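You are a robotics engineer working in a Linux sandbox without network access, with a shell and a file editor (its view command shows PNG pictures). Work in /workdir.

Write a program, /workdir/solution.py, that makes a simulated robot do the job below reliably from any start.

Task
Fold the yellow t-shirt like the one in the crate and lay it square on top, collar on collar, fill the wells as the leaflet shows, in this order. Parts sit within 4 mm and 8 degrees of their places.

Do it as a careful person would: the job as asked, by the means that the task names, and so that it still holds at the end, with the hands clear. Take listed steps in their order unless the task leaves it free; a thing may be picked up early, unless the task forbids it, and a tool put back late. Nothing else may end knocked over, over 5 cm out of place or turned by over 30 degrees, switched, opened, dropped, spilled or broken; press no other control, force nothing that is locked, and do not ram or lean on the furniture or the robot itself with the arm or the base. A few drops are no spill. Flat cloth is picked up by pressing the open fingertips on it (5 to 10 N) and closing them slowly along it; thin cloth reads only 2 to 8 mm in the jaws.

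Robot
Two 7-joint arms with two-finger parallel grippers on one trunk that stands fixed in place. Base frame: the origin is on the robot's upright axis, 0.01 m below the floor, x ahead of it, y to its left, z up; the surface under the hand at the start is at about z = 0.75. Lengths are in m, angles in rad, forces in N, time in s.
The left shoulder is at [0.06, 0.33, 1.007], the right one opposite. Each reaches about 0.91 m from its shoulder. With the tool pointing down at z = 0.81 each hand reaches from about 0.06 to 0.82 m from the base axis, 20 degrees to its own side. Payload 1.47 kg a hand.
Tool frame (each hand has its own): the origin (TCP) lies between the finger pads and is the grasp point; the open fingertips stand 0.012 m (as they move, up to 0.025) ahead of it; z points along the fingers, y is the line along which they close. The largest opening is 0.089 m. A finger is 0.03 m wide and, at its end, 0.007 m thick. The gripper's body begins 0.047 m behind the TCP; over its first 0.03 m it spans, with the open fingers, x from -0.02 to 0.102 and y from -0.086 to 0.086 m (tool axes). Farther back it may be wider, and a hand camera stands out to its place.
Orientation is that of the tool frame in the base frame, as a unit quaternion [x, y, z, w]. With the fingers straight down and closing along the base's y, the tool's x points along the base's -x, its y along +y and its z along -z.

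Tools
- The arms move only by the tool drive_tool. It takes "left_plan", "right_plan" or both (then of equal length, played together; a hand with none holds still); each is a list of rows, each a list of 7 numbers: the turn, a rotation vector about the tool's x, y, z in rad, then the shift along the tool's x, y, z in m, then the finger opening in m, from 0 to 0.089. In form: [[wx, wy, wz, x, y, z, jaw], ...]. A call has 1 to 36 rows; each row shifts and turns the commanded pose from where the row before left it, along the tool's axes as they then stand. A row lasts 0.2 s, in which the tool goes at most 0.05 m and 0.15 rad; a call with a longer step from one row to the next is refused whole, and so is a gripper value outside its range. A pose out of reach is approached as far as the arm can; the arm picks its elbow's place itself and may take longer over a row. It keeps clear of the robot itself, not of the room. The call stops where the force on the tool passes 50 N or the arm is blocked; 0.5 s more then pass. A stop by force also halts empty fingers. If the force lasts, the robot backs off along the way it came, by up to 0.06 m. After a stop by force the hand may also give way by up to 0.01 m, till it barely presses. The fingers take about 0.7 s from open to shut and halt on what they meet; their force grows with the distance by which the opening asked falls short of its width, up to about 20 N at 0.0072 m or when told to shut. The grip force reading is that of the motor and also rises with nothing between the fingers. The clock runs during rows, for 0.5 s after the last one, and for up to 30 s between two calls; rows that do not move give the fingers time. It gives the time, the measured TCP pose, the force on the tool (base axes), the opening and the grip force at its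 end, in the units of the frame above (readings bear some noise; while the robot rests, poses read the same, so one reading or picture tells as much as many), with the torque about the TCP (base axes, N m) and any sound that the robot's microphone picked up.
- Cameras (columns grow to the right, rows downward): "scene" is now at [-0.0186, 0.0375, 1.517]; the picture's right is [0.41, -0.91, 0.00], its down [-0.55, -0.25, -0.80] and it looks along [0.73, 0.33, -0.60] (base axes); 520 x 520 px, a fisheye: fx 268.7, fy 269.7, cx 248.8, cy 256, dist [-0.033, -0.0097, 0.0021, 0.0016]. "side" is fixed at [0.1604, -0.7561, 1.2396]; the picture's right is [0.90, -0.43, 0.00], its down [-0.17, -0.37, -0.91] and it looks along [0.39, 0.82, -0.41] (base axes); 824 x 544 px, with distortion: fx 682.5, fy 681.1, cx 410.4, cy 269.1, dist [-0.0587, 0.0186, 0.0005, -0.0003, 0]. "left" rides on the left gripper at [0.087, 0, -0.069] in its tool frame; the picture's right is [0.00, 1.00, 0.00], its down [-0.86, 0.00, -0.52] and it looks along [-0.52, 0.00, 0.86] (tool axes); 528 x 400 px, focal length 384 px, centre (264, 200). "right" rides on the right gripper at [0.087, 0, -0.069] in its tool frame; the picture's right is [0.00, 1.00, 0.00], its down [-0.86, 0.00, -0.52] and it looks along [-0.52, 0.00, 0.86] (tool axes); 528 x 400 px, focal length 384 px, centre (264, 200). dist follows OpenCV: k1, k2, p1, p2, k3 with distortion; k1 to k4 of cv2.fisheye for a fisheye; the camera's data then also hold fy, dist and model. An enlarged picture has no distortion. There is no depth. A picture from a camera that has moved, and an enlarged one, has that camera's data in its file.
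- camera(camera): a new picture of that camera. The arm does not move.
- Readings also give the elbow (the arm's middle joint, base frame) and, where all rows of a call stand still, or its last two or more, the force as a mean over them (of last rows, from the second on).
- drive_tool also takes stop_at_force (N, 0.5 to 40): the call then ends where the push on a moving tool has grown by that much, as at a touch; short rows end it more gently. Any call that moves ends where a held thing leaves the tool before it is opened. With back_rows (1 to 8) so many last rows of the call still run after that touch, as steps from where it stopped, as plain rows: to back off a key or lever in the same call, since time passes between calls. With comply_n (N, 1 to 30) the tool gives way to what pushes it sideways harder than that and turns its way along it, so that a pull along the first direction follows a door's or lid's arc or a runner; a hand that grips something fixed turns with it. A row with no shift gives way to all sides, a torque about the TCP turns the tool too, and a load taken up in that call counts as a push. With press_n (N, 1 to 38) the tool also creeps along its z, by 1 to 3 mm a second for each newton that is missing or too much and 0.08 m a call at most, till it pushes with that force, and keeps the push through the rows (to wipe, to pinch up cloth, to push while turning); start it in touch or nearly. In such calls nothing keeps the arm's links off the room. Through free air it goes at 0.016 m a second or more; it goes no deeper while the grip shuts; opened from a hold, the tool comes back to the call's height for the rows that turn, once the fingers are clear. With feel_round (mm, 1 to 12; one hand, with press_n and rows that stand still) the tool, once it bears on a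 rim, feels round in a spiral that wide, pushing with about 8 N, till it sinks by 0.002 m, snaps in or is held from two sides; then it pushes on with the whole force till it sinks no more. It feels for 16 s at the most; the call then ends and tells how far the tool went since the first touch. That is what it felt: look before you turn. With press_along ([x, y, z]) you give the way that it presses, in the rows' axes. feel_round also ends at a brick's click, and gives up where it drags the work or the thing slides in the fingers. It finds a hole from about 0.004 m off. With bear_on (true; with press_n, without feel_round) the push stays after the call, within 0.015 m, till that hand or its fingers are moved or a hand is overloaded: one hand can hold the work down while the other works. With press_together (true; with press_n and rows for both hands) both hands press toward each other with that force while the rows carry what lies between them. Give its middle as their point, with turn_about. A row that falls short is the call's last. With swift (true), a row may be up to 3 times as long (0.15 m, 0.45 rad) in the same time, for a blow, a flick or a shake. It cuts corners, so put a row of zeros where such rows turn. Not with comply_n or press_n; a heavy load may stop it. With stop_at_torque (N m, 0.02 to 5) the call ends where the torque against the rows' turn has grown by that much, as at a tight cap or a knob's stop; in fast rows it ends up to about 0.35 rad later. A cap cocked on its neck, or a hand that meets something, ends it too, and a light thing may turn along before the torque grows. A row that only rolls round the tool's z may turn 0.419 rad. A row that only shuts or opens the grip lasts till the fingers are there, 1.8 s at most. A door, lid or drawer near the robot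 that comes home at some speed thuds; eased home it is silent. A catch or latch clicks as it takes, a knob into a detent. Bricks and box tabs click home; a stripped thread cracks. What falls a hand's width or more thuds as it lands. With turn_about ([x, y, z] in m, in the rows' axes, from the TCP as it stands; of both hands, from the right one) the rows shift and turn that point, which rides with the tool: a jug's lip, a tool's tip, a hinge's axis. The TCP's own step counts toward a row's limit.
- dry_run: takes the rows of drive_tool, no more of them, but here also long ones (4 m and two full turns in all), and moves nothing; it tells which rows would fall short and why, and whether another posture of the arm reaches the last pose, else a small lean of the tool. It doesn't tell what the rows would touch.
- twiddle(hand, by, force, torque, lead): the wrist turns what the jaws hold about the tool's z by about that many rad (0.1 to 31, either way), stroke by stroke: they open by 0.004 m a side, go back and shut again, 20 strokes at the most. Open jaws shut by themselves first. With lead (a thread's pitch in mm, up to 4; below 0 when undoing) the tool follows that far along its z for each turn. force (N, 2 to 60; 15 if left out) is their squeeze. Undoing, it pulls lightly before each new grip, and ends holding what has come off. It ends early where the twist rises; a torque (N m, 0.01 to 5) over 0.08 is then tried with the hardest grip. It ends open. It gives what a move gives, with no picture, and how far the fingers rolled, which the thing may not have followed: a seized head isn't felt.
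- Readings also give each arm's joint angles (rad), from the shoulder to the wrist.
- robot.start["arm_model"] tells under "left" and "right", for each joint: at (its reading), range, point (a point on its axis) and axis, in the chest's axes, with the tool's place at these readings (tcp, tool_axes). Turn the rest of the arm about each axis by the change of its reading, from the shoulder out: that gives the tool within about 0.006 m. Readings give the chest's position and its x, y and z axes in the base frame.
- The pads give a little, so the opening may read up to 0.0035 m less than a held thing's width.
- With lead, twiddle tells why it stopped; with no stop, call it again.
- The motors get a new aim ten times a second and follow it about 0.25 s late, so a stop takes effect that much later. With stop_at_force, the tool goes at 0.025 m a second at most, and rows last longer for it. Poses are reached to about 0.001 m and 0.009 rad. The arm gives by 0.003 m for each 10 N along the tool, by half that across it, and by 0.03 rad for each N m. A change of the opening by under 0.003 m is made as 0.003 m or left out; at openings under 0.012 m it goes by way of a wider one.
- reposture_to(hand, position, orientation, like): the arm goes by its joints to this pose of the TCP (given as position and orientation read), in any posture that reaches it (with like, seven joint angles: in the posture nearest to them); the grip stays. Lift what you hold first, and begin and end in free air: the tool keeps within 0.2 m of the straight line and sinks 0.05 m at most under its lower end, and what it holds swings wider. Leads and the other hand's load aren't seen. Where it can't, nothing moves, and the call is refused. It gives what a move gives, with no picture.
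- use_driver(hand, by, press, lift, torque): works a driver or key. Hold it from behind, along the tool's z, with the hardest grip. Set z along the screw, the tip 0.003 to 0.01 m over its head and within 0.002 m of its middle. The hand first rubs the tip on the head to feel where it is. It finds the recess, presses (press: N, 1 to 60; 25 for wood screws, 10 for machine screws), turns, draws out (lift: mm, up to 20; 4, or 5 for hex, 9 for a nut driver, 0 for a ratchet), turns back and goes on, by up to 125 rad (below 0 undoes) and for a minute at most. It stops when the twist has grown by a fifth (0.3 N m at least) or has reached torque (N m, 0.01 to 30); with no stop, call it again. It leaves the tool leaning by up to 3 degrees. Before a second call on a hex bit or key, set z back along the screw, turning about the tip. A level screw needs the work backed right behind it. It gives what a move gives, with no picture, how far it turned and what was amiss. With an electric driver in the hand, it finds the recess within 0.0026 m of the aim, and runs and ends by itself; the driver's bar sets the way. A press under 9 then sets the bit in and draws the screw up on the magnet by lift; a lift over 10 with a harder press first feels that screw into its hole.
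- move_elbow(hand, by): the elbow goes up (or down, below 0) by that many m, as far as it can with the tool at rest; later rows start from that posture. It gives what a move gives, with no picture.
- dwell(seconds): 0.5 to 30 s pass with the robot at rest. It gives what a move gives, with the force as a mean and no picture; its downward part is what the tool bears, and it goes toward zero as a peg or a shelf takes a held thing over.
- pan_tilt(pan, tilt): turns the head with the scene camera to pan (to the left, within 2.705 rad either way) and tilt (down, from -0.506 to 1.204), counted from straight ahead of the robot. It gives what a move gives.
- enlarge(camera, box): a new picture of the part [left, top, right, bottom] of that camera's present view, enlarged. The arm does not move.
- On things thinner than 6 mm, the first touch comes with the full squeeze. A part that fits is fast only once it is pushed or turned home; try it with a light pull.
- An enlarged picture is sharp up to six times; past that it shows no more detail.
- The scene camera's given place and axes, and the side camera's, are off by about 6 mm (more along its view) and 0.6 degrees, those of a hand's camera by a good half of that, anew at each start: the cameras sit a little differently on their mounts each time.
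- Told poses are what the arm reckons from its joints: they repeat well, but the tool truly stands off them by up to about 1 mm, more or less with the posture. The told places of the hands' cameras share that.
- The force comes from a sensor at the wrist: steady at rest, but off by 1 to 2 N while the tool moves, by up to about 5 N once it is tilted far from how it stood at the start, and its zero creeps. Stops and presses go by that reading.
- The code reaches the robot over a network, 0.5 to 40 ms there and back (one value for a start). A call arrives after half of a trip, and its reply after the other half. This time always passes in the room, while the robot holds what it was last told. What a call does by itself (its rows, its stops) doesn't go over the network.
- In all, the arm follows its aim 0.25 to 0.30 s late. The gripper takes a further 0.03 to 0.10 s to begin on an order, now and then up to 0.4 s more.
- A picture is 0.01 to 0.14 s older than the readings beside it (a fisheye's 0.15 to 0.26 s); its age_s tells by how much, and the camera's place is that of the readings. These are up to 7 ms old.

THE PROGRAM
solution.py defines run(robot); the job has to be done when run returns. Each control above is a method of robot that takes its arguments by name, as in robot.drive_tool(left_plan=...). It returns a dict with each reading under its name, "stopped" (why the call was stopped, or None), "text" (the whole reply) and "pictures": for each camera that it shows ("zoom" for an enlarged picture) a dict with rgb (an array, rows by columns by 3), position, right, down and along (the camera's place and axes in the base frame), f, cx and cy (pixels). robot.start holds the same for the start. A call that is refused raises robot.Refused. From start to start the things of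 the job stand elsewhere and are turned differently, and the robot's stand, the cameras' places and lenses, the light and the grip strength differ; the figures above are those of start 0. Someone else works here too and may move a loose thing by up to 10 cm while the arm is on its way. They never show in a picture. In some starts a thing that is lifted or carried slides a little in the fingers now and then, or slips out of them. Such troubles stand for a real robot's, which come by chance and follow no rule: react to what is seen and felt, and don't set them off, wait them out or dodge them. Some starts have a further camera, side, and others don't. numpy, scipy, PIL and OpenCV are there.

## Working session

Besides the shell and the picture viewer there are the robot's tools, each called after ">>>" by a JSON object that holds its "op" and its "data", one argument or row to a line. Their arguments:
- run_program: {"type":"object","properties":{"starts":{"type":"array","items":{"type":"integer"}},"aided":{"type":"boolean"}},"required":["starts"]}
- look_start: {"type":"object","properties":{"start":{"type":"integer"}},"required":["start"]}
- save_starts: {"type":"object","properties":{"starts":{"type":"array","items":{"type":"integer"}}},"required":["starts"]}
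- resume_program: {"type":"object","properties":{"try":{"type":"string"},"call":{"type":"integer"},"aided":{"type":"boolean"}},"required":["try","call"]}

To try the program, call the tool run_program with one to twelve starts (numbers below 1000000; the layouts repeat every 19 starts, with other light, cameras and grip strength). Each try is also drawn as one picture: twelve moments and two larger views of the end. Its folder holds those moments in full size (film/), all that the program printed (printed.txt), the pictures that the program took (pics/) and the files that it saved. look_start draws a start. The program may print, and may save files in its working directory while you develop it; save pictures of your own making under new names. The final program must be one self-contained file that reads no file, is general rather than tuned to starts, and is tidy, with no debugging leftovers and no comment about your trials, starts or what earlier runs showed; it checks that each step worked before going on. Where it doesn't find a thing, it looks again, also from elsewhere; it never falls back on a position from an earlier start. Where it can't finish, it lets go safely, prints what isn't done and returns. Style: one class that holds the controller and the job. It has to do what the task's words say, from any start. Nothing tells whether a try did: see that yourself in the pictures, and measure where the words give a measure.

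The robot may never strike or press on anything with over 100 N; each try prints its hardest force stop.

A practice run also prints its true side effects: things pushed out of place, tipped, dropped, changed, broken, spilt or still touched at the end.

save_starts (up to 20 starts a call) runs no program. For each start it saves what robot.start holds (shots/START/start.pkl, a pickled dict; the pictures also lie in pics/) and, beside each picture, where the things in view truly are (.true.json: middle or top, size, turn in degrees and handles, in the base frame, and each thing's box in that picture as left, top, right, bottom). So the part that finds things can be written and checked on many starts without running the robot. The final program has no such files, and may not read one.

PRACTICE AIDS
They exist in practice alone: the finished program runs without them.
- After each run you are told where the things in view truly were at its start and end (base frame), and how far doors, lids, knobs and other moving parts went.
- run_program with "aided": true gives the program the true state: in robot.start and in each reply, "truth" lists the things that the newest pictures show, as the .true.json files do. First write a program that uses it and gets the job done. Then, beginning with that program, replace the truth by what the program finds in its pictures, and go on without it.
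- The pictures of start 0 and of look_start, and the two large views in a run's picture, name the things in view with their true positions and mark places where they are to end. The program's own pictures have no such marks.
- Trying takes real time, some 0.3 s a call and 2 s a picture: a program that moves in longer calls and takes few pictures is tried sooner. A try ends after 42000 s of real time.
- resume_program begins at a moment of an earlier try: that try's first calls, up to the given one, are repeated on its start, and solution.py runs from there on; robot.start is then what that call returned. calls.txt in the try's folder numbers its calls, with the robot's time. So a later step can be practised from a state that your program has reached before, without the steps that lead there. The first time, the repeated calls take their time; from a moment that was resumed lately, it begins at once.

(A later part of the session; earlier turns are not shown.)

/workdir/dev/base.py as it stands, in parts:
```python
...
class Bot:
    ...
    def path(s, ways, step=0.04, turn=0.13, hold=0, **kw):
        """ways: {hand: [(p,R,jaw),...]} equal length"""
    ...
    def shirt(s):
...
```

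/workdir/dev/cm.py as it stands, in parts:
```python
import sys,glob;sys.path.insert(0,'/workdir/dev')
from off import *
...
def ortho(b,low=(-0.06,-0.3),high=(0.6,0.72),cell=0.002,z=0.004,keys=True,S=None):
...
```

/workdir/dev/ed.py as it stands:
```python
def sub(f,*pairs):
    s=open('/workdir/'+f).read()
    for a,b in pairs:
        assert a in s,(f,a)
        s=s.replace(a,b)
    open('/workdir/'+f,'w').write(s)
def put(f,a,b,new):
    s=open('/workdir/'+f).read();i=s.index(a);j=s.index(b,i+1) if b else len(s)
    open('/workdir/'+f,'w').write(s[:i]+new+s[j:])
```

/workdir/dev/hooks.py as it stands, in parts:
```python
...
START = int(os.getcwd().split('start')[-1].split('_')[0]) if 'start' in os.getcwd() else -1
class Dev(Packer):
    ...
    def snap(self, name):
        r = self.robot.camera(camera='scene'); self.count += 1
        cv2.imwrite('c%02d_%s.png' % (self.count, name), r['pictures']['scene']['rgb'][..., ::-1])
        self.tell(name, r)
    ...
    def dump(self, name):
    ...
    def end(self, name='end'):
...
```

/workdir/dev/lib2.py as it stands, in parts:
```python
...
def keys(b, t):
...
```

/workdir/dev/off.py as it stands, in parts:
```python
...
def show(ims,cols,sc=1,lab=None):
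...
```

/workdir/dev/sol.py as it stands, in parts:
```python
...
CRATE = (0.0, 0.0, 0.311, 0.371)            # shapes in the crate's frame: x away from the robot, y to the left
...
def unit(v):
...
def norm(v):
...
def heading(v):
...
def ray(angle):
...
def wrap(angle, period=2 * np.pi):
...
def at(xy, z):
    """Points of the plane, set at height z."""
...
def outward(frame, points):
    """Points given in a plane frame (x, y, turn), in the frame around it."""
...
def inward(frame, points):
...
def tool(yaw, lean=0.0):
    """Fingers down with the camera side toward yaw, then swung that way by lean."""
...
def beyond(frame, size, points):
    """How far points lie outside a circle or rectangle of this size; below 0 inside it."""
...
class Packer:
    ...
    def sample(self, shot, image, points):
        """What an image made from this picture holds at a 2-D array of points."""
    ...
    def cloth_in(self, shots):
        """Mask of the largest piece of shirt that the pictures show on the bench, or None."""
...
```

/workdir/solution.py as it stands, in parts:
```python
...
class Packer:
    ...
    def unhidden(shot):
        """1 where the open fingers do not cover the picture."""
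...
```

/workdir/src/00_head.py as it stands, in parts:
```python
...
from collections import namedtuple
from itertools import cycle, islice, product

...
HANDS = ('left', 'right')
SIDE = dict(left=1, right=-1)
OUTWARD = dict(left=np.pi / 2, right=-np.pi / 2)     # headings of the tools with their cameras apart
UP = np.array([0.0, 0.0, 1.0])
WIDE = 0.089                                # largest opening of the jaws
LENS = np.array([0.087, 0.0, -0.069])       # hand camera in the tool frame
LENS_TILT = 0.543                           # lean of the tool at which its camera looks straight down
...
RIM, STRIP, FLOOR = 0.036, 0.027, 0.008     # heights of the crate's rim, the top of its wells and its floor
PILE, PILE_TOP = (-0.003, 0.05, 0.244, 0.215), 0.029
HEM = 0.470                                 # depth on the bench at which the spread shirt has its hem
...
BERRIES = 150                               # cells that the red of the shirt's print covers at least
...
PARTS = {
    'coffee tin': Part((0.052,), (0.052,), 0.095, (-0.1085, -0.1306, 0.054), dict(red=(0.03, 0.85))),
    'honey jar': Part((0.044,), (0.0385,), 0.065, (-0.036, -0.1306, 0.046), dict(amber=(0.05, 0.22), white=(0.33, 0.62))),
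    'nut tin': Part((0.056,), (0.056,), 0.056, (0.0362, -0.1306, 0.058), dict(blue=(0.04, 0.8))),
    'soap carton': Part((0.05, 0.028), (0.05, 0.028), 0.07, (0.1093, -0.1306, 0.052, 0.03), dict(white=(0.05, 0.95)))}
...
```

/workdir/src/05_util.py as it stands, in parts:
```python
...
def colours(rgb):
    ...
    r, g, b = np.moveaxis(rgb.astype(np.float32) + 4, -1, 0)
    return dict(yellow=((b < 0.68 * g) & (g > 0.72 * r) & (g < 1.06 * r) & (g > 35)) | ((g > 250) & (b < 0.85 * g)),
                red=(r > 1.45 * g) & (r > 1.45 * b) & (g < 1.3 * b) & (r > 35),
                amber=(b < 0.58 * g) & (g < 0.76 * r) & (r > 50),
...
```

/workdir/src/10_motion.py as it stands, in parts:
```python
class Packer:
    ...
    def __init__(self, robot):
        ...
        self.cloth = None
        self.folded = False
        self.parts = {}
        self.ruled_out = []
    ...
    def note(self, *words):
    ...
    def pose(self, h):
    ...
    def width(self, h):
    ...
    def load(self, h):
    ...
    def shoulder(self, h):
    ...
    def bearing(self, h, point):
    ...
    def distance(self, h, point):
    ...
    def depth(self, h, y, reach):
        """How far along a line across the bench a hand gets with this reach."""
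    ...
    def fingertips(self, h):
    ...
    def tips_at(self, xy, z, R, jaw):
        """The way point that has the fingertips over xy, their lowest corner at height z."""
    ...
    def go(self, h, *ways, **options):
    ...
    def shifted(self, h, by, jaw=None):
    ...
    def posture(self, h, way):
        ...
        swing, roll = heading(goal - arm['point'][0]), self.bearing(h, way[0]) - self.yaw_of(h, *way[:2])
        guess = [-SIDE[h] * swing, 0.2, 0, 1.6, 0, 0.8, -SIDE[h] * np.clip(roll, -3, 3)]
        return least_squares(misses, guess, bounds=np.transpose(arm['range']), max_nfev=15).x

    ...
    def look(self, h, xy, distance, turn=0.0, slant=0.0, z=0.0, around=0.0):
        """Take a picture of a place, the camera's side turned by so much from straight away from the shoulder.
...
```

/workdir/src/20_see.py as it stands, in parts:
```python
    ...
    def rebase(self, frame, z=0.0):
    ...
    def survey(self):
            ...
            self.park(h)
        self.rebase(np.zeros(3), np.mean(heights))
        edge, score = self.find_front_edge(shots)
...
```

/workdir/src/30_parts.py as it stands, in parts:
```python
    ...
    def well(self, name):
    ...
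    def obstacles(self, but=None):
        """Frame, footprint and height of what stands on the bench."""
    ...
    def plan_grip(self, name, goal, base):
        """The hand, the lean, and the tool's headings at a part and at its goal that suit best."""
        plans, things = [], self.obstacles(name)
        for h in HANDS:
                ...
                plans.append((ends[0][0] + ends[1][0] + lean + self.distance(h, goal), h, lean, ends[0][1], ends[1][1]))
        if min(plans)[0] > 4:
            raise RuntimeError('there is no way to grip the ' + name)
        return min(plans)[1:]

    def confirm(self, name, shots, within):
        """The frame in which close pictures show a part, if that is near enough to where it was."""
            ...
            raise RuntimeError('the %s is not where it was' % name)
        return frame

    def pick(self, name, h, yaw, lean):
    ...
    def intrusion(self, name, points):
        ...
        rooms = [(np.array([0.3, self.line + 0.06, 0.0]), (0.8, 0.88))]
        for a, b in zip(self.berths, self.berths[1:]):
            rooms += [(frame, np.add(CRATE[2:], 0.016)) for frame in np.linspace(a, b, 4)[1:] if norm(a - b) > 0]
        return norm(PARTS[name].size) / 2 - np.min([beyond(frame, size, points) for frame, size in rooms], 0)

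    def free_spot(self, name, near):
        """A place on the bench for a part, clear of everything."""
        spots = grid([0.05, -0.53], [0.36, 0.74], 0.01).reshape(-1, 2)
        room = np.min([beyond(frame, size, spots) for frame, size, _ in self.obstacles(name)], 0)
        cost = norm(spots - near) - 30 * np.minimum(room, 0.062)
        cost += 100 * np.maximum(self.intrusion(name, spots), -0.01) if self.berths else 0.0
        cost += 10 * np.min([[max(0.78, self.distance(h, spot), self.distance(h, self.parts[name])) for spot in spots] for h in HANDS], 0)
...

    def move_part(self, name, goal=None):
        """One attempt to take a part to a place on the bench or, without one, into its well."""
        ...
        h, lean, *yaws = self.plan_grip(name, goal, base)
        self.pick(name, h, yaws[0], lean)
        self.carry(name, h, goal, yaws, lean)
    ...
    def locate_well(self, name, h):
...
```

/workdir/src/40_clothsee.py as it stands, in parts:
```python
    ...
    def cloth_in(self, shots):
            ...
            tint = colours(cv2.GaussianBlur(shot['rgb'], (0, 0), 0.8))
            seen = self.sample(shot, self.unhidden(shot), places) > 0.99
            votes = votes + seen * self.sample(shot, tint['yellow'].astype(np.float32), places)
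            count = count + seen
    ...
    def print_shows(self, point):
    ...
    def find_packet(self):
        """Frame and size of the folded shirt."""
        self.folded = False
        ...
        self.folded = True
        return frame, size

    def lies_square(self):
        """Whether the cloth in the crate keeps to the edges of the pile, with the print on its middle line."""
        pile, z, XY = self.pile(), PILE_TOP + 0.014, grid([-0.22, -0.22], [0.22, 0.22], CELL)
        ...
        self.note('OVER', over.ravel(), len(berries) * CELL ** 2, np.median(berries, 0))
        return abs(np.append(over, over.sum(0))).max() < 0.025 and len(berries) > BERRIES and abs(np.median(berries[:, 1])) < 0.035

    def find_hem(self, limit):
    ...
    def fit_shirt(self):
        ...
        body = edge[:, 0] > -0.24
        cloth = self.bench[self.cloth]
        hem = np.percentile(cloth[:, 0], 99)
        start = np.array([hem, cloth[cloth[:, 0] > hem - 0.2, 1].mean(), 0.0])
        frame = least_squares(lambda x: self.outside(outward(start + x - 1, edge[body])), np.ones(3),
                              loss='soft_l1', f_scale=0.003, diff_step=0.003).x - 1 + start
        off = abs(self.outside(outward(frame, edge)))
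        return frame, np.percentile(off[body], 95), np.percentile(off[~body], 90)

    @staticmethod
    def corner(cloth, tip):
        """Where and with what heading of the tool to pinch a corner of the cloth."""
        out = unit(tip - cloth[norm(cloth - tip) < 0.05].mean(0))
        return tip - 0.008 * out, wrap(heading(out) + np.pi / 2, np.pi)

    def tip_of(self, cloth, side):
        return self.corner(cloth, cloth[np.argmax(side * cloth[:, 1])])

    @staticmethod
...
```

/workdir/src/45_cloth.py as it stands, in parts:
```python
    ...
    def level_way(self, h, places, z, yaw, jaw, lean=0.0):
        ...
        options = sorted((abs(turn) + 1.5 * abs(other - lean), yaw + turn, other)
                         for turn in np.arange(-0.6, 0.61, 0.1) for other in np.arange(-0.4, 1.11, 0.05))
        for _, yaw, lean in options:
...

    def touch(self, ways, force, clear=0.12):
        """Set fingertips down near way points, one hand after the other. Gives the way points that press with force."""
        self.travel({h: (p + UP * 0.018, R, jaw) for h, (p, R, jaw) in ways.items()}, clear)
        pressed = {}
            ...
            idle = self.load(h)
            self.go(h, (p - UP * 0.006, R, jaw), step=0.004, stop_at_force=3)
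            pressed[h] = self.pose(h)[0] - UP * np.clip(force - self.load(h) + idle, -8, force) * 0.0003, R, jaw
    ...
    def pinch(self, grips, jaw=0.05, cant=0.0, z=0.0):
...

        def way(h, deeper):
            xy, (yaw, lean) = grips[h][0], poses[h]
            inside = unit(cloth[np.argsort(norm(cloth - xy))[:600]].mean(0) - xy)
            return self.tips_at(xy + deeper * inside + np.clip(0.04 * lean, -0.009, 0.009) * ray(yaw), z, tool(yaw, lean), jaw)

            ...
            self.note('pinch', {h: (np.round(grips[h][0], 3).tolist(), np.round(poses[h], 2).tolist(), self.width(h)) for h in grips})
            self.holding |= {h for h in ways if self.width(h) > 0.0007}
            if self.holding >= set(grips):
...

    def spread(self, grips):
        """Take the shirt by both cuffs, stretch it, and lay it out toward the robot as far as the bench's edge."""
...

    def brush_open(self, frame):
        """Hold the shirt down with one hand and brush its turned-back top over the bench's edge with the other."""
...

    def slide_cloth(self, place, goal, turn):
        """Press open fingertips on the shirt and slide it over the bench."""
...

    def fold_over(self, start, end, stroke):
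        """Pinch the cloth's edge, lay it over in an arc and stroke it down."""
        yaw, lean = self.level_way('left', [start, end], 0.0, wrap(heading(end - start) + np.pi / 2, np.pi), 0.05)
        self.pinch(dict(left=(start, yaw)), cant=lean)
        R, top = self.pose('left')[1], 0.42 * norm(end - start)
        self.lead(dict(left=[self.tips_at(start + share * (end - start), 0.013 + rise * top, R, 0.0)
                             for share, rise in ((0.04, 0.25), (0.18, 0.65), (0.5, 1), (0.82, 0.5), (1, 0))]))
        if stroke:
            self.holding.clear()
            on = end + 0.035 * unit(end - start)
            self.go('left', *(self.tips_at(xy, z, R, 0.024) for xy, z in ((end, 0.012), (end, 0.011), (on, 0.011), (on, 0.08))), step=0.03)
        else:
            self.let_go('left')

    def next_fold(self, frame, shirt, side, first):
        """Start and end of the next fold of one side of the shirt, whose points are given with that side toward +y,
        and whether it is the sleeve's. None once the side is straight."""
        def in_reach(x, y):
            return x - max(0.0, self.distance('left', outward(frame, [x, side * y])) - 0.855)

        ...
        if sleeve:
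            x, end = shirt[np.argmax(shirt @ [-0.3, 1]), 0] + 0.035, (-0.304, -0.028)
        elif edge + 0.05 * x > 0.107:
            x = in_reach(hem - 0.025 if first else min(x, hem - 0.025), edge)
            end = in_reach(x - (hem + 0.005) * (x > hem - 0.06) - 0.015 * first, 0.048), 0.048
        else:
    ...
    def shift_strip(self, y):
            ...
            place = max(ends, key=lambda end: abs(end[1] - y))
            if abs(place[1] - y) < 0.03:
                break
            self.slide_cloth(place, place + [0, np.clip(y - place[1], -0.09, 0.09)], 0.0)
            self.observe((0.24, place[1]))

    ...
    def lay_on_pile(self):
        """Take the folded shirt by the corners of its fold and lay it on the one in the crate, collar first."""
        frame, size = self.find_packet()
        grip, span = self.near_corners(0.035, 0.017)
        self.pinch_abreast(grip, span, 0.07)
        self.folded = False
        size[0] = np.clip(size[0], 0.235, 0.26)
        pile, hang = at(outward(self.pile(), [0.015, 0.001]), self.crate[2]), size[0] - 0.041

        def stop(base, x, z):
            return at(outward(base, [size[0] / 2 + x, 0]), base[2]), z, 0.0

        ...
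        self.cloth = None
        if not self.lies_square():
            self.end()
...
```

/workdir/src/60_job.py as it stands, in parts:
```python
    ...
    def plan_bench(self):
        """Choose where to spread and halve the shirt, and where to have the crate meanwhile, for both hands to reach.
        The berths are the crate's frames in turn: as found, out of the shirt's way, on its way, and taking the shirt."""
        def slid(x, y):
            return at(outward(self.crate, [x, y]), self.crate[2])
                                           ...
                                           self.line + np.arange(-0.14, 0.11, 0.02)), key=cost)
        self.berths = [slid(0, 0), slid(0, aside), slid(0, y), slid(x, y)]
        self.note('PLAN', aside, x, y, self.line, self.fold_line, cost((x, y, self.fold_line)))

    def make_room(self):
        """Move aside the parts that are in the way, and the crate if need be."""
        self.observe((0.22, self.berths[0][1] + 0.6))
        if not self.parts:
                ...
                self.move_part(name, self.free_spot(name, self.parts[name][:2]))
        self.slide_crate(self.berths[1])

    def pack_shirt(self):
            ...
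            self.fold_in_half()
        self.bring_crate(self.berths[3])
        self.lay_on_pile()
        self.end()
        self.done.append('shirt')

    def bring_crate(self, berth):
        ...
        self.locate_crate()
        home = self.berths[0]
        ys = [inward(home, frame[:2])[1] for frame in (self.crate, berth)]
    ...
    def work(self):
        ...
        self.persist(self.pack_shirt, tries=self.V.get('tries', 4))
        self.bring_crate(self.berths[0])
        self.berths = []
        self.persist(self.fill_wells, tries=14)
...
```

```bash
cd /workdir && cp -r src tmp/src043 && cat > tmp/e.py <<'E'
import sys;sys.path.insert(0,'/workdir/dev')
from ed import *
sub('src/20_see.py',("self.rebase(np.zeros(3), np.mean(heights))","self.rebase(np.zeros(3), min(np.mean(heights), min(heights) + 0.0015))"))
sub('src/10_motion.py',("""        guess = [-SIDE[h] * swing, 0.2, 0, 1.6, 0, 0.8, -SIDE[h] * np.clip(roll, -3, 3)]
""","""        guess = np.clip([-SIDE[h] * swing, 0.2, 0, 1.6, 0, 0.8, -SIDE[h] * roll], -3, 3)
"""),("self.berths = []","self.berths = {}"))
sub('src/30_parts.py',("""        for a, b in zip(self.berths, self.berths[1:]):
""","""        for a, b in pairwise(self.berths.values()):
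"""),
('''    def free_spot(self, name, near):
        """A place on the bench for a part, clear of everything."""
''','''    def free_spot(self, name, near, lasting=True):
        """A place on the bench for a part that is clear of everything and, if it is to last, of the work to come."""
'''),("if self.berths else 0.0","if self.berths and lasting else 0.0"),
('''that suit best."""
        plans, things = [], self.obstacles(name)''','''that suit best, or None."""
        plans, things = [], self.obstacles(name)'''),
("""        if min(plans)[0] > 4:
            raise RuntimeError('there is no way to grip the ' + name)
        return min(plans)[1:]
""","""        return min(plans)[1:] if min(plans)[0] < 4 else None
"""))
put('src/30_parts.py',"    def move_part(","        self.pick(name, h",'''    def plan_move(self, name, goal, base):
        """Like plan_grip; where no grip serves both ends, the part is first set down between the arms."""
        if self.plan_grip(name, goal, base) is None:
            between = self.free_spot(name, (0.05, np.mean([self.shoulder(h)[1] for h in HANDS])), lasting=False)
            if self.plan_grip(name, between, 0.0):
                self.move_part(name, between)
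        plan = self.plan_grip(name, goal, base)
        if plan is None:
            raise RuntimeError('there is no way to grip the ' + name)
        return plan

    def move_part(self, name, goal=None):
        """One attempt to take a part to a place on the bench or, without one, into its well."""
        base = FLOOR if goal is None else 0.0
        h = self.plan_move(name, self.well(name) if base else goal, base)[0]
        if base:
            goal = self.locate_well(name, h)
        views = [self.look(h, self.parts[name][:2], 0.27, turn, 0.25, PARTS[name].height) for turn in (1.2, -1.2)]
        self.parts[name] = self.confirm(name, views, 0.03)
        h, lean, *yaws = self.plan_move(name, goal, base)
        frame = self.parts[name]
''')
sub('src/00_head.py',("islice, product","islice, pairwise, product"))

sub('src/60_job.py',("""        The berths are the crate's frames in turn: as found, out of the shirt's way, on its way, and taking the shirt.\"\"\"
""","""        The berths are the crate's frames along its track: to be filled, as found, out of the way, and to take the shirt.\"\"\"
"""),
("""        self.berths = [slid(0, 0), slid(0, aside), slid(0, y), slid(x, y)]
""","""        last = self.well('soap carton')
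        nearer = -0.03 * (self.distance(self.nearer(last), last) > 0.81)
        self.berths = dict(fill=slid(nearer, 0), home=slid(0, 0), aside=slid(0, aside), bend=slid(0, y), load=slid(x, y))
"""),
("self.berths[0][1] + 0.6","self.berths['home'][1] + 0.6"),("self.berths[1]","self.berths['aside']"),("self.berths[3]","self.berths['load']"),
("home = self.berths[0]","home = self.berths['home']"),("self.bring_crate(self.berths[0])","self.bring_crate(self.berths['fill'])"),("self.berths = []","self.berths = {}"))

F='src/45_cloth.py'
sub(F,("np.arange(-0.6, 0.61, 0.1) for other","np.arange(-1, 1.01, 0.1) for other"),
("(p + UP * 0.018, R, jaw) for h, (p, R, jaw) in ways.items()}, clear)","(p + UP * 0.04, R, jaw) for h, (p, R, jaw) in ways.items()}, 0.12)"),
("def touch(self, ways, force, clear=0.12):","def touch(self, ways, force):"),
("if self.width(h) > 0.0007}","if self.width(h) > 0.0013}"))
put(F,"    def spread(","    def brush_open(",'''    def hang_up(self, grips):
        """Lift the shirt by two tips and stretch it between the hands. Gives their distance."""
        place, yaw = grips['right']
        excess = self.distance('right', place) - 0.8
        if excess > 0.04:
            shift, inner = -excess * ray(self.bearing('right', place)), place + 0.055 * self.inland(place)
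            self.slide_cloth(inner, inner + shift)
            grips = dict(grips, right=(place + shift, yaw))
        yaws, square = self.pinch(grips), dict(left=0.0, right=0.0)
        (left, _), (right, _) = (grips[h] for h in HANDS)
        frame, aloft = at((left + right) / 2, heading(left - right) - np.pi / 2), ((0.2, self.line, 0), 0.43, 0)
        ways = self.abreast(min(0.44, norm(left - right)), {h: yaws[h] - frame[2] for h in HANDS}, (frame, 0.1, 0))
        self.lead({h: ways[h] + high for h, high in self.abreast(min(0.43, norm(left - right)), square, aloft).items()})
        self.lead(self.abreast(0.53, square, aloft), stop_at_force=3)
        span = norm(self.fingertips('left') - self.fingertips('right')) - 0.015
        self.note('span', span)
        return span

    def spread(self, grips, by_cuffs=True):
        """Hang the shirt up and lay it out toward the robot: as far as the bench's edge if it hangs by its cuffs,
        else just far enough to show its corners. Where the right hand cannot reach far, it is laid askew."""
        span, y, skew = self.hang_up(grips), self.line, 0.0
        x = self.depth('right', y - span / 2 - 0.08, 0.89)
        y -= np.clip(2 * (self.distance('right', (0.35, y - span / 2)) - 0.85), 0, 0.08 if x > 0.31 else 0.05)
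        if not by_cuffs or span < 0.45:
            x = min(0.3, x - 0.03)
            stops = (0, 0.33, 0), (x - 0.07, 0.38 - x, 0.3), (x - 0.07, 0.015, 0.3)
        else:
            if x < 0.31:
                skew = -np.arcsin(min(0.6, (0.37 - x) / (span / 2)))
            x = x - 0.02 - np.sin(skew) * span / 2 if skew else 0.385
            stops = (0.01, 0.36, 0), (0.19, 0.18, 0.4), (0.32, 0.05, 0.4), (0.355, 0.012, 0.3)
            if not self.print_shows(np.array([0.2, self.line, 0.38])):
                stops = stops[0], (0.19, 0.2, 0.4), (0.335, 0.115, 0.3), (0.235, 0.01, 0.3), (0.355, 0.008, 0.3)
        ways = self.abreast(span, dict(left=0.0, right=0.0), *((at(outward(np.array([x, y, skew]), [-back, 0]), skew), z, lean)
                                                               for back, z, lean in ((0, 0.4, 0), *stops)))
        self.lead({h: way[:1] for h, way in ways.items()}, rest=3, slack=0.04)
        self.lead({h: way[1:] for h, way in ways.items()})
        self.let_go(*HANDS)

''')
put(F,"    def slide_cloth(","    def fold_over(",'''    def slide_cloth(self, place, goal, turn=0.0, z=0.0):
        """Press open fingertips on the shirt and slide it over what it lies on."""
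        h = self.nearer(goal)
        yaw, lean = self.level_way(h, [place, goal], z, 0.0, 0.085)
        way = self.touch({h: self.tips_at(place, z, tool(yaw - turn / 2, lean), 0.085)}, 7)[h]
        p, R, jaw = self.tips_at(goal, z, tool(yaw + turn / 2, lean), 0.085)
        self.go(h, way, (at(p[:2], way[0][2]), R, jaw), step=0.015, rest=1)
        self.go(h, self.shifted(h, UP * 0.15))

    def open_top(self):
        """Where the shirt's body lies flat, turn it straight, open its top and draw it onto the bench.
        Gives what fit_shirt gives."""
        frame, body, top = self.fit_shirt()
        for _ in range(4):
            self.note('FIT', frame, body, top)
            if body > 0.02 or frame[0] > HEM - 0.022:
                break
            if abs(frame[2]) > 0.2:
                goal = outward(frame, [-0.33, 0]) + [0.34, 0]
            else:
                goal = np.array([HEM, np.clip(frame[1], self.line - 0.02, max(self.line, frame[1] - 0.05))])
                if frame[0] < HEM - 0.055:
                    self.brush_open(frame)
            inset = [max(0.09, self.distance(self.nearer(goal), goal) - 0.83), 0.0]
            self.slide_cloth(outward(frame, np.negative(inset)), goal - inset, -frame[2])
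            self.observe((0.24, goal[1]))
            frame, body, top = self.fit_shirt()
        return frame, body, top

    def unfold(self):
        """Bring the shirt to lie flat on its face, with its collar toward the robot. Gives its frame.
        It is spread by its cuffs where they show, and else fanned out from a tip and spread by the fan's ends."""
        self.observe((0.22, self.line + 0.12))
        fans, spreads = cycle(((LEFT, 0.0), (FAR, 0.0), (LEFT, -np.pi), (-LEFT, 0.0))), 0
        for _ in range(self.V.get('rounds', 16)):
            frame, body, top = self.open_top()
            cloth, face_up = self.bench[self.cloth], body < 0.02 and self.face_up()
            if body < 0.015 and top < 0.03 and not face_up:
                return frame
            cuffs = None if face_up or spreads == 2 else self.cuffs(cloth)
            spreads = spreads + 1 if cuffs else 0
            self.note('ROUND', 'cuffs' if cuffs else 'flip' if face_up else 'fan')
            if cuffs:
                self.spread(cuffs)
            elif self.heaped:
                self.heaped = False
                self.spread(self.fan_tips(self.fan_out(*self.loose_end(cloth), -np.pi)))
            else:
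                toward, twist = (-LEFT, 0.0) if face_up else next(fans)
                for _ in range(5):
                    cloth = self.fan_out(*self.corner(cloth, cloth[np.argmax(cloth @ toward)]), twist)
                    apex, toward, twist = cloth[np.argmax(cloth @ LEFT)], -LEFT, 0.0
                    if norm(cloth - apex).max() > 0.49:
                        break
                self.spread(dict(left=self.corner(cloth, apex), right=self.corner(cloth, cloth[norm(cloth - apex).argmax()], 0.0)), False)
            self.observe((0.2, self.line))
        raise RuntimeError('the shirt does not come to lie flat')

''')
put(F,"    def fold_over(","    def next_fold(",'''    def fold_over(self, start, end, stroke):
        """Pinch the cloth's edge, lay it over in an arc and stroke it down."""
        h = 'left' if self.distance('left', start) < 0.8 else self.nearer(start)
        yaw, lean = self.level_way(h, [start, end], 0.0, wrap(heading(end - start) + np.pi / 2, np.pi), 0.05)
        self.pinch({h: (start, yaw)}, cant=lean)
        R, top = self.pose(h)[1], 0.42 * norm(end - start)
        self.lead({h: [self.tips_at(start + share * (end - start), 0.013 + rise * top, R, 0.0)
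                       for share, rise in ((0.04, 0.25), (0.18, 0.65), (0.5, 1), (0.82, 0.5), (1, 0))]})
        if stroke:
            self.holding.clear()
            on = end + 0.035 * unit(end - start)
            self.go(h, *(self.tips_at(xy, z, R, 0.024) for xy, z in ((end, 0.012), (end, 0.011), (on, 0.011), (on, 0.08))), step=0.03)
        else:
            self.let_go(h)

''')
sub(F,("return x - max(0.0, self.distance('left', outward(frame, [x, side * y])) - 0.855)","return x - max(0.0, min(self.distance(h, outward(frame, [x, side * y])) for h in HANDS) - 0.855)"),
("(-0.304, -0.028)","(-0.304, -0.035 + 0.006 * side)"),("> 0.107:","> 0.105:"),("0.048), 0.048","0.044), 0.044"),
("""            if abs(place[1] - y) < 0.03:
                break
            self.slide_cloth(place, place + [0, np.clip(y - place[1], -0.09, 0.09)], 0.0)
""","""            if abs(place[1] - y) < 0.022:
                break
            shift = np.clip(0.9 * (y - place[1]), -0.08, 0.08)
            self.slide_cloth(place, place + shift * LEFT, shift / 0.29 * np.sign(place[0] - cloth[:, 0].mean()))
"""),
("""        cloth = self.bench[self.cloth]

        def way(h, deeper):
            xy, (yaw, lean) = grips[h][0], poses[h]
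            inside = unit(cloth[np.argsort(norm(cloth - xy))[:600]].mean(0) - xy)
            return self.tips_at(xy + deeper * inside + np""","""
        def way(h, deeper):
            xy, (yaw, lean) = grips[h][0], poses[h]
            return self.tips_at(xy + deeper * self.inland(xy) + np"""),
("""        size[0] = np.clip(size[0], 0.235, 0.26)
        pile, hang = at(outward(self.pile(), [0.015, 0.001]), self.crate[2]), size[0] - 0.041
""","""        pile, hang = at(outward(self.pile(), [0.014, 0.002]), self.crate[2]), PILE[2] - 0.041
"""),("[size[0] / 2 + x, 0]","[PILE[2] / 2 + x, 0]"),("        frame, size = self.find_packet()\n","        frame = self.find_packet()\n"))
put(F,"        if not self.lies_square():",None,'''
    def square_up(self):
        """Slide the shirt to the middle of the pile, and check that it keeps to its edges with the print in the middle."""
        over, berries = self.inspect_pile()
        for _ in range(2):
            shift = np.clip(0.55 * (over[1] - over[0]), -0.03, 0.03)
            if over.max() < self.V.get('nudge', 0.012) or norm(shift) < 0.004:
                break
            self.end()
            place = 0.055 * unit(shift)
            self.slide_cloth(*outward(self.pile(), [place, place + shift]), z=PILE_TOP + 0.004)
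            over, berries = self.inspect_pile()
        self.end()
        if abs(over).max() > 0.025 or abs(over.sum(0)).max() > 0.03 or len(berries) < BERRIES or abs(np.median(berries[:, 1])) > 0.035:
            raise RuntimeError('the shirt does not lie square on the other')
''')
sub('src/60_job.py',("        self.end()\n","        self.square_up()\n"))
sub('src/10_motion.py',("        self.folded = False\n","        self.heaped, self.folded = True, False\n"))
sub('src/00_head.py',("UP = np.array([0.0, 0.0, 1.0])\n","UP = np.array([0.0, 0.0, 1.0])\nFAR, LEFT = np.eye(2)\n"))
F='src/40_clothsee.py'
sub(F,('''    def lies_square(self):
        """Whether the cloth in the crate keeps to the edges of the pile, with the print on its middle line."""''','''    def inspect_pile(self):
        """How far the cloth passes the pile's edges, [[far, left], [near, right]], and the points of its print's red."""'''),
("        return abs(np.append(over, over.sum(0))).max() < 0.025 and len(berries) > BERRIES and abs(np.median(berries[:, 1])) < 0.035\n","        return over, berries\n"),
('"""Frame and size of the folded shirt."""','"""The frame of the folded shirt."""'),("        return frame, size\n","        return frame\n"),
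("""        hem = np.percentile(cloth[:, 0], 99)
        start = np.array([hem, cloth[cloth[:, 0] > hem - 0.2, 1].mean(), 0.0])
        frame = least_squares(lambda x: self.outside(outward(start + x - 1, edge[body])), np.ones(3),
                              loss='soft_l1', f_scale=0.003, diff_step=0.003).x - 1 + start
        off = abs(self.outside(outward(frame, edge)))
        return frame, np.percentile(off[body], 95), np.percentile(off[~body], 90)
""","""
        def fit(turn):
            x, y = inward(np.array([0, 0, turn]), cloth).T
            hem = np.percentile(x, 99)
            start = at(outward(np.array([0, 0, turn]), [hem, y[x > hem - 0.2].mean()]), turn)
            frame = least_squares(lambda v: self.outside(outward(start + v - 1, edge[body])), np.ones(3),
                                  loss='soft_l1', f_scale=0.003, diff_step=0.003).x - 1 + start
            off = abs(self.outside(outward(frame, edge)))
            return frame, np.percentile(off[body], 95), np.percentile(off[~body], 90)

        return min(map(fit, (0.0, -0.3, -0.6)), key=lambda result: result[1])
"""),
("""    def corner(cloth, tip):""","    def corner(cloth, tip, inset=0.008):"),("tip - 0.008 * out","tip - inset * out"),
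("""    def tip_of(self, cloth, side):
        return self.corner(cloth, cloth[np.argmax(side * cloth[:, 1])])
""",'''    def inland(self, point):
        """The direction that leads from a point of the shirt's edge into it."""
        cloth = self.bench[self.cloth]
        return unit(cloth[np.argsort(norm(cloth - point))[:600]].mean(0) - point)

    def cuffs(self, cloth):
        """Where and how to pinch the cuffs of a shirt that was spread by two tips, or None. They are those two if the hem
        lies broad across the far side. If one tip lies there, well off the middle, the shirt was held by a diagonal."""
        left, right = (cloth[np.argmax(cloth @ [-0.3, side])] for side in (1, -1))
        x, y = inward(at((left + right) / 2, heading(left - right) - np.pi / 2), cloth).T
        far = x > x.max() - 0.05
        if norm(left - right) < 0.45 or x.max() < 0.11:
            return None
        if np.ptp(y[far]) < 0.28:
            side = np.sign(y[far].mean())
            tip = np.argmax(x + 0.25 * side * y)
            if abs(y[tip]) < 0.05:
                return None
            left, right = (cloth[tip], right) if side > 0 else (left, cloth[tip])
        return dict(left=self.corner(cloth, left), right=self.corner(cloth, right))
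'''))
E
python tmp/e.py && cat > tmp/t.py <<'E'
import sys,glob;sys.path.insert(0,'/workdir/dev')
from cm import *
for r,ks in [('038_start1297',(3,5,7)),('043_start42',(3,5,7)),('043_start5074',(3,5)),('038_start1161',(15,17,19,21)),('043_start80',(3,5,6,7)),('026_start719',(2,4))]:
    F=sorted(glob.glob(f'/workdir/runs/{r}/o*obs.pkl'))
    for k in ks:
        b=load(F[k]);c=b.cuffs(b.bench[b.cloth])
        print(r,k,np.round(b.fit_shirt()[1:],3),c and [(int(norm(b.keys[:,:2]-c[h][0]).argmin()),norm(b.keys[:,:2]-c[h][0]).min().round(3).item()) for h in HANDS])
E
python tmp/t.py
```

```text
038_start1297 3 [0.041 0.047] [(3, 0.008), (2, 0.007)]
038_start1297 5 [0.039 0.041] [(3, 0.005), (2, 0.009)]
038_start1297 7 [0.008 0.029] [(3, 0.036), (2, 0.042)]
043_start42 3 [0.039 0.084] [(0, 0.042), (2, 0.011)]
043_start42 5 [0.064 0.03 ] [(3, 0.004), (2, 0.003)]
043_start42 7 [0.042 0.176] None
043_start5074 3 [0.036 0.033] None
043_start5074 5 [0.03  0.024] None
038_start1161 15 [0.022 0.042] None
038_start1161 17 [0.022 0.054] None
038_start1161 19 [0.022 0.044] [(3, 0.018), (0, 0.005)]
038_start1161 21 [0.03  0.022] [(1, 0.009), (4, 0.016)]
043_start80 3 [0.021 0.03 ] [(3, 0.006), (2, 0.016)]
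043_start80 5 [0.015 0.028] [(3, 0.009), (2, 0.021)]
043_start80 6 [0.018 0.039] [(3, 0.01), (2, 0.006)]
043_start80 7 [0.014 0.022] [(3, 0.03), (2, 0.014)]
026_start719 2 [0.022 0.034] None
026_start719 4 [0.071 0.071] [(4, 0.058), (0, 0.072)]
```

```bash
cd /workdir && cat > tmp/t.py <<'E'
import sys,glob;sys.path.insert(0,'/workdir/dev')
from cm import *
ims=[]
F=sorted(glob.glob(f'/workdir/runs/043_start42/o*obs.pkl'))
for k in (3,5,7):
    b=load(F[k]);im=ortho(b,(-0.02,-0.3),(0.6,0.82));m=b.cloth[::-1,::-1].astype(np.uint8)
    cv2.drawContours(im,cv2.findContours(m,0,1)[0],-1,(255,0,0),1);ims.append(im)
for s in b.shots:
    print([b.sample(s,s['rgb'],np.array([[[x,y,0.005]]]))[0,0].tolist() for x,y in ((0.1,0.2),(0.1,0.0),(0.1,-0.03),(0.1,-0.06),(0.05,-0.1),(0.3,-0.15),(0.35,0.2))])
print(np.median(b.greys['left'],0))
show(ims,3)
E
python tmp/t.py
```

```text
[[191, 166, 90], [197, 172, 96], [211, 184, 98], [235, 238, 208], [55, 51, 50], [225, 210, 185], [100, 90, 81]]
[[166, 145, 77], [169, 149, 82], [203, 175, 96], [236, 235, 170], [237, 240, 207], [209, 191, 167], [87, 79, 71]]
[1.0749 1.     0.9125]
```

View /workdir/tmp/a.png

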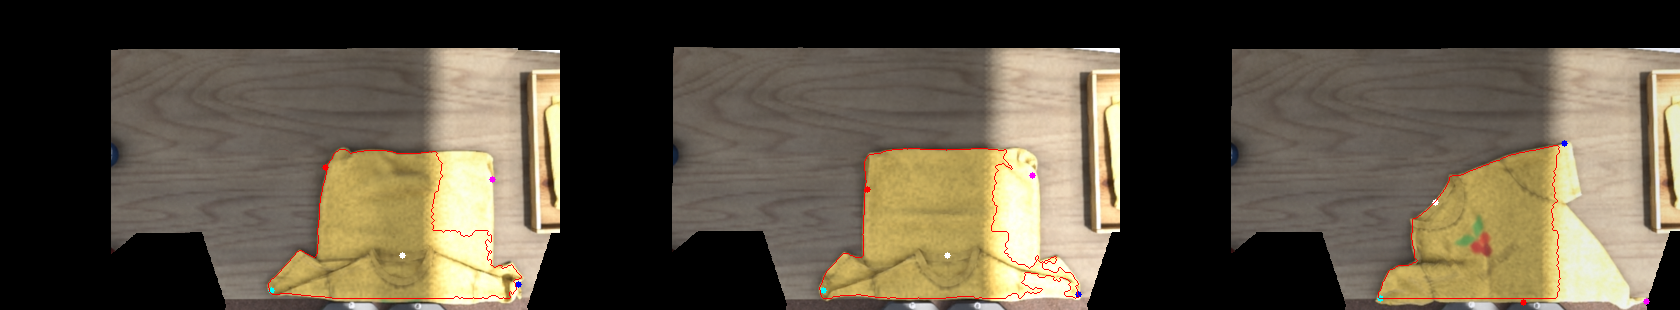

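```bash
cd /workdir && cat > dev/sun.py <<'E'
import sys,glob;sys.path.insert(0,'/workdir/dev')
from cm import *
from multiprocessing import Pool
def one(d):
    best=(0,None,0)
    for f in sorted(glob.glob(d+'/o*obs.pkl'))[:8]:
        b=load(f)
        for s in b.shots:
            g=cv2.GaussianBlur(s['rgb'],(0,0),0.8)[...,1];top=np.percentile(g,99.8)
            G=b.sample(s,g,at(b.bench,0.005));m=(b.bench[...,0]>0.01)&(b.bench[...,0]<0.47)&(beyond(b.crate,CRATE[2:],b.bench)>0.04)
            Bc=b.sample(s,s['rgb'][...,2],at(b.bench,0.005))
            n=((Bc>165)&m).sum()+3*((Bc>150)&(G>0.95*top)&m).sum()
            if n>best[0]: best=(n,f,top)
    return best
D=[d for d in sorted(glob.glob('/workdir/runs/0*_start*')) if int(d.split('/')[-1][:3])>=22 and glob.glob(d+'/o*obs.pkl')]
R=sorted(Pool(8).map(one,D),key=lambda r:-r[0]);print(len(R),[(int(r[0]),int(r[2])) for r in R[:30]])
pickle.dump([r[1] for r in R if r[1]],open('/workdir/tmp/sun.pkl','wb'))
E
python dev/sun.py; cat > dev/sun2.py <<'E'
import sys,glob;sys.path.insert(0,'/workdir/dev')
from cm import *
ims=[];lab=[]
for f in pickle.load(open('/workdir/tmp/sun.pkl','rb'))[:int(sys.argv[1])]:
    b=load(f);im=ortho(b,(-0.02,-0.3),(0.6,0.82),keys=False);m=b.cloth_in(b.shots)[::-1,::-1].astype(np.uint8)
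    cv2.drawContours(im,cv2.findContours(m,0,1)[0],-1,(255,0,0),2);ims.append(cv2.resize(im,None,fx=.65,fy=.65,interpolation=cv2.INTER_AREA));lab.append(f.split('/')[-2])
show(ims,5,1,lab)
E
python dev/sun2.py 15
```

```text
102 [(33916, 251), (14990, 255), (11821, 255), (5038, 255), (5005, 255), (4171, 255), (4049, 247), (3966, 255), (3004, 255), (2703, 255), (2371, 255), (2068, 248), (1889, 254), (1849, 253), (1685, 243), (1607, 251), (1567, 255), (1556, 249), (1534, 215), (1517, 254), (1513, 221), (1511, 227), (1506, 211), (1472, 255), (1471, 216), (1471, 230), (1451, 249), (1388, 230), (1384, 216), (1382, 246)]
```

View /workdir/tmp/a.png

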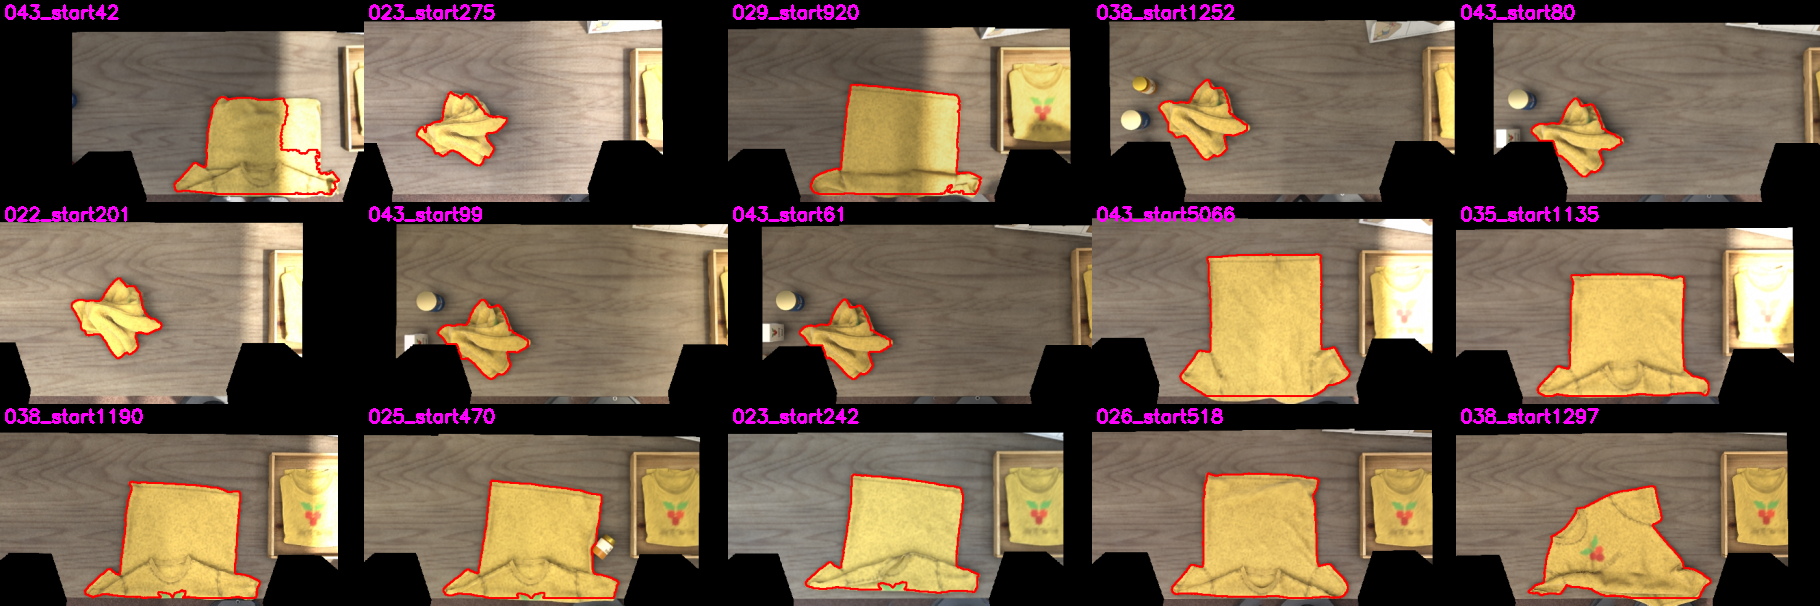

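```bash
cd /workdir && cat > tmp/e.py <<'E'
import sys;sys.path.insert(0,'/workdir/dev')
from ed import *
sub('src/05_util.py',("""    return dict(yellow=((b < 0.68 * g) & (g > 0.72 * r) & (g < 1.06 * r) & (g > 35)) | ((g > 250) & (b < 0.85 * g)),
""","""    sunlit = (g > 220) & (g > 0.97 * r) & (b < 0.94 * g)
    return dict(yellow=((b < 0.68 * g) & (g > 0.72 * r) & (g < 1.06 * r) & (g > 35)) | sunlit,
"""))
E
python tmp/e.py; cat > tmp/t.py <<'E'
import sys,glob;sys.path.insert(0,'/workdir/dev')
from cm import *
from multiprocessing import Pool
def one(f):
    b=load(f);m=b.cloth_in(b.shots)
    return ((m^b.cloth).sum() if m.shape==b.cloth.shape else 0),f
F=[f for f in glob.glob('/workdir/runs/0[34]*/o*obs.pkl')]
R=sorted(Pool(8).map(one,F))[::-1];print(len(R),[int(r[0]) for r in R[:20]])
pickle.dump([r[1] for r in R[:8]]+sorted(glob.glob('/workdir/runs/029_start920/o*obs.pkl'))[6:8],open('/workdir/tmp/sun.pkl','wb'))
E
python tmp/t.py; python dev/sun2.py 10
```

```text
406 [4834, 3466, 1146, 399, 274, 86, 49, 10, 3, 3, 2, 1, 0, 0, 0, 0, 0, 0, 0, 0]
```

View /workdir/tmp/a.png

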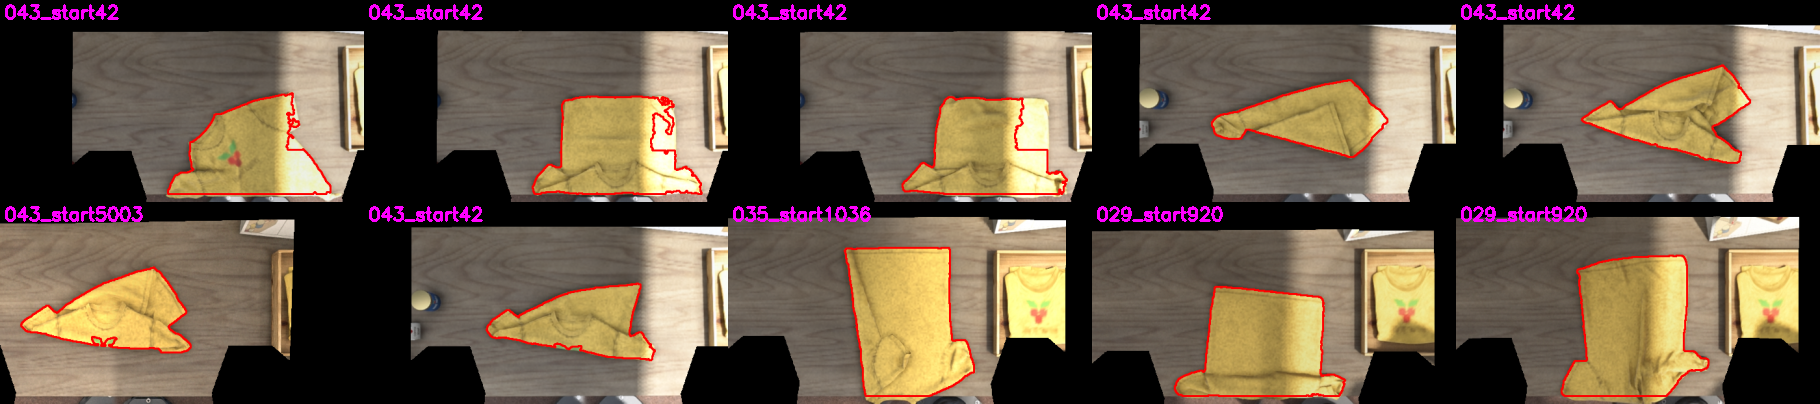

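```bash
cd /workdir && cat > tmp/e.py <<'E'
import sys;sys.path.insert(0,'/workdir/dev')
from ed import *
sub('src/05_util.py',("""    sunlit = (g > 220) & (g > 0.97 * r) & (b < 0.94 * g)
    return dict(yellow=((b < 0.68 * g) & (g > 0.72 * r) & (g < 1.06 * r) & (g > 35)) | sunlit,
""","""    clipped = (g > 220) & (g > 0.97 * r)
    return dict(yellow=((b < 0.68 * g) & (g > 0.72 * r) & (g < 1.06 * r) & (g > 35)) | (clipped & (b < 0.94 * g)),
                glare=clipped & (b >= 0.94 * g),
"""))
sub('src/40_clothsee.py',("seen = self.sample(shot, self.unhidden(shot), places) > 0.99\n            votes","seen = self.sample(shot, self.unhidden(shot) * ~tint['glare'], places) > 0.99\n            votes"))
sub('dev/hooks.py',("'c%02d_%s.png'","'c%02d_%s.png'"))
E
python tmp/e.py; cat > tmp/t.py <<'E'
import sys,glob;sys.path.insert(0,'/workdir/dev')
from cm import *
F=sorted(glob.glob(f'/workdir/runs/043_start42/o*obs.pkl'))
for k in (3,5,7):
    b=load(F[k]);b.cloth=b.cloth_in(b.shots);c=b.cuffs(b.bench[b.cloth])
    print(k,np.round(b.fit_shirt()[1:],3),b.face_up(),c and [(int(norm(b.keys[:,:2]-c[h][0]).argmin()),norm(b.keys[:,:2]-c[h][0]).min().round(3).item()) for h in HANDS])
E
python tmp/t.py
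cat > dev/d7.py <<'E'

class D7(Dev):
    def pack_shirt(self):
        if self.V.pop('crumple', None):
            cloth = self.observe((0.22, self.line + 0.12)); self.heaped = False
            self.pinch(dict(left=(cloth.mean(0) + 0.05 * ray(START * 1.0), 0.0)), 0.06, z=0.02)
            self.lay_aside('left'); self.let_go('left')
        super().pack_shirt()
    def fill_wells(self):
        if self.V['wells']: super().fill_wells()
def run(robot):
    b = D7(robot); odd = START in (5003, 5061, 5052, 42, 80, 99, 5074)
    b.V = dict(rounds=7, tries=2, nudge=0.006, crumple=not odd, wells=odd); b.note(b.V)
    b.run()
E
sed -i 's/            self.go(h, (p - UP \* 0.006, R, jaw), step=0.004, stop_at_force=3)/            self.go(h, (p - UP * 0.02, R, jaw), step=0.004, stop_at_force=3)/' src/45_cloth.py
sh mk.sh dev/hooks.py dev/d7.py dev/tail.py; python -m pyflakes solution.py
```

```text
3 [0.018 0.032] False [(3, 0.004), (2, 0.018)]
5 [0.012 0.028] False [(3, 0.004), (2, 0.003)]
7 [0.038 0.097] True [(3, 0.007), (2, 0.009)]
python3.13: No module named pyflakes
```

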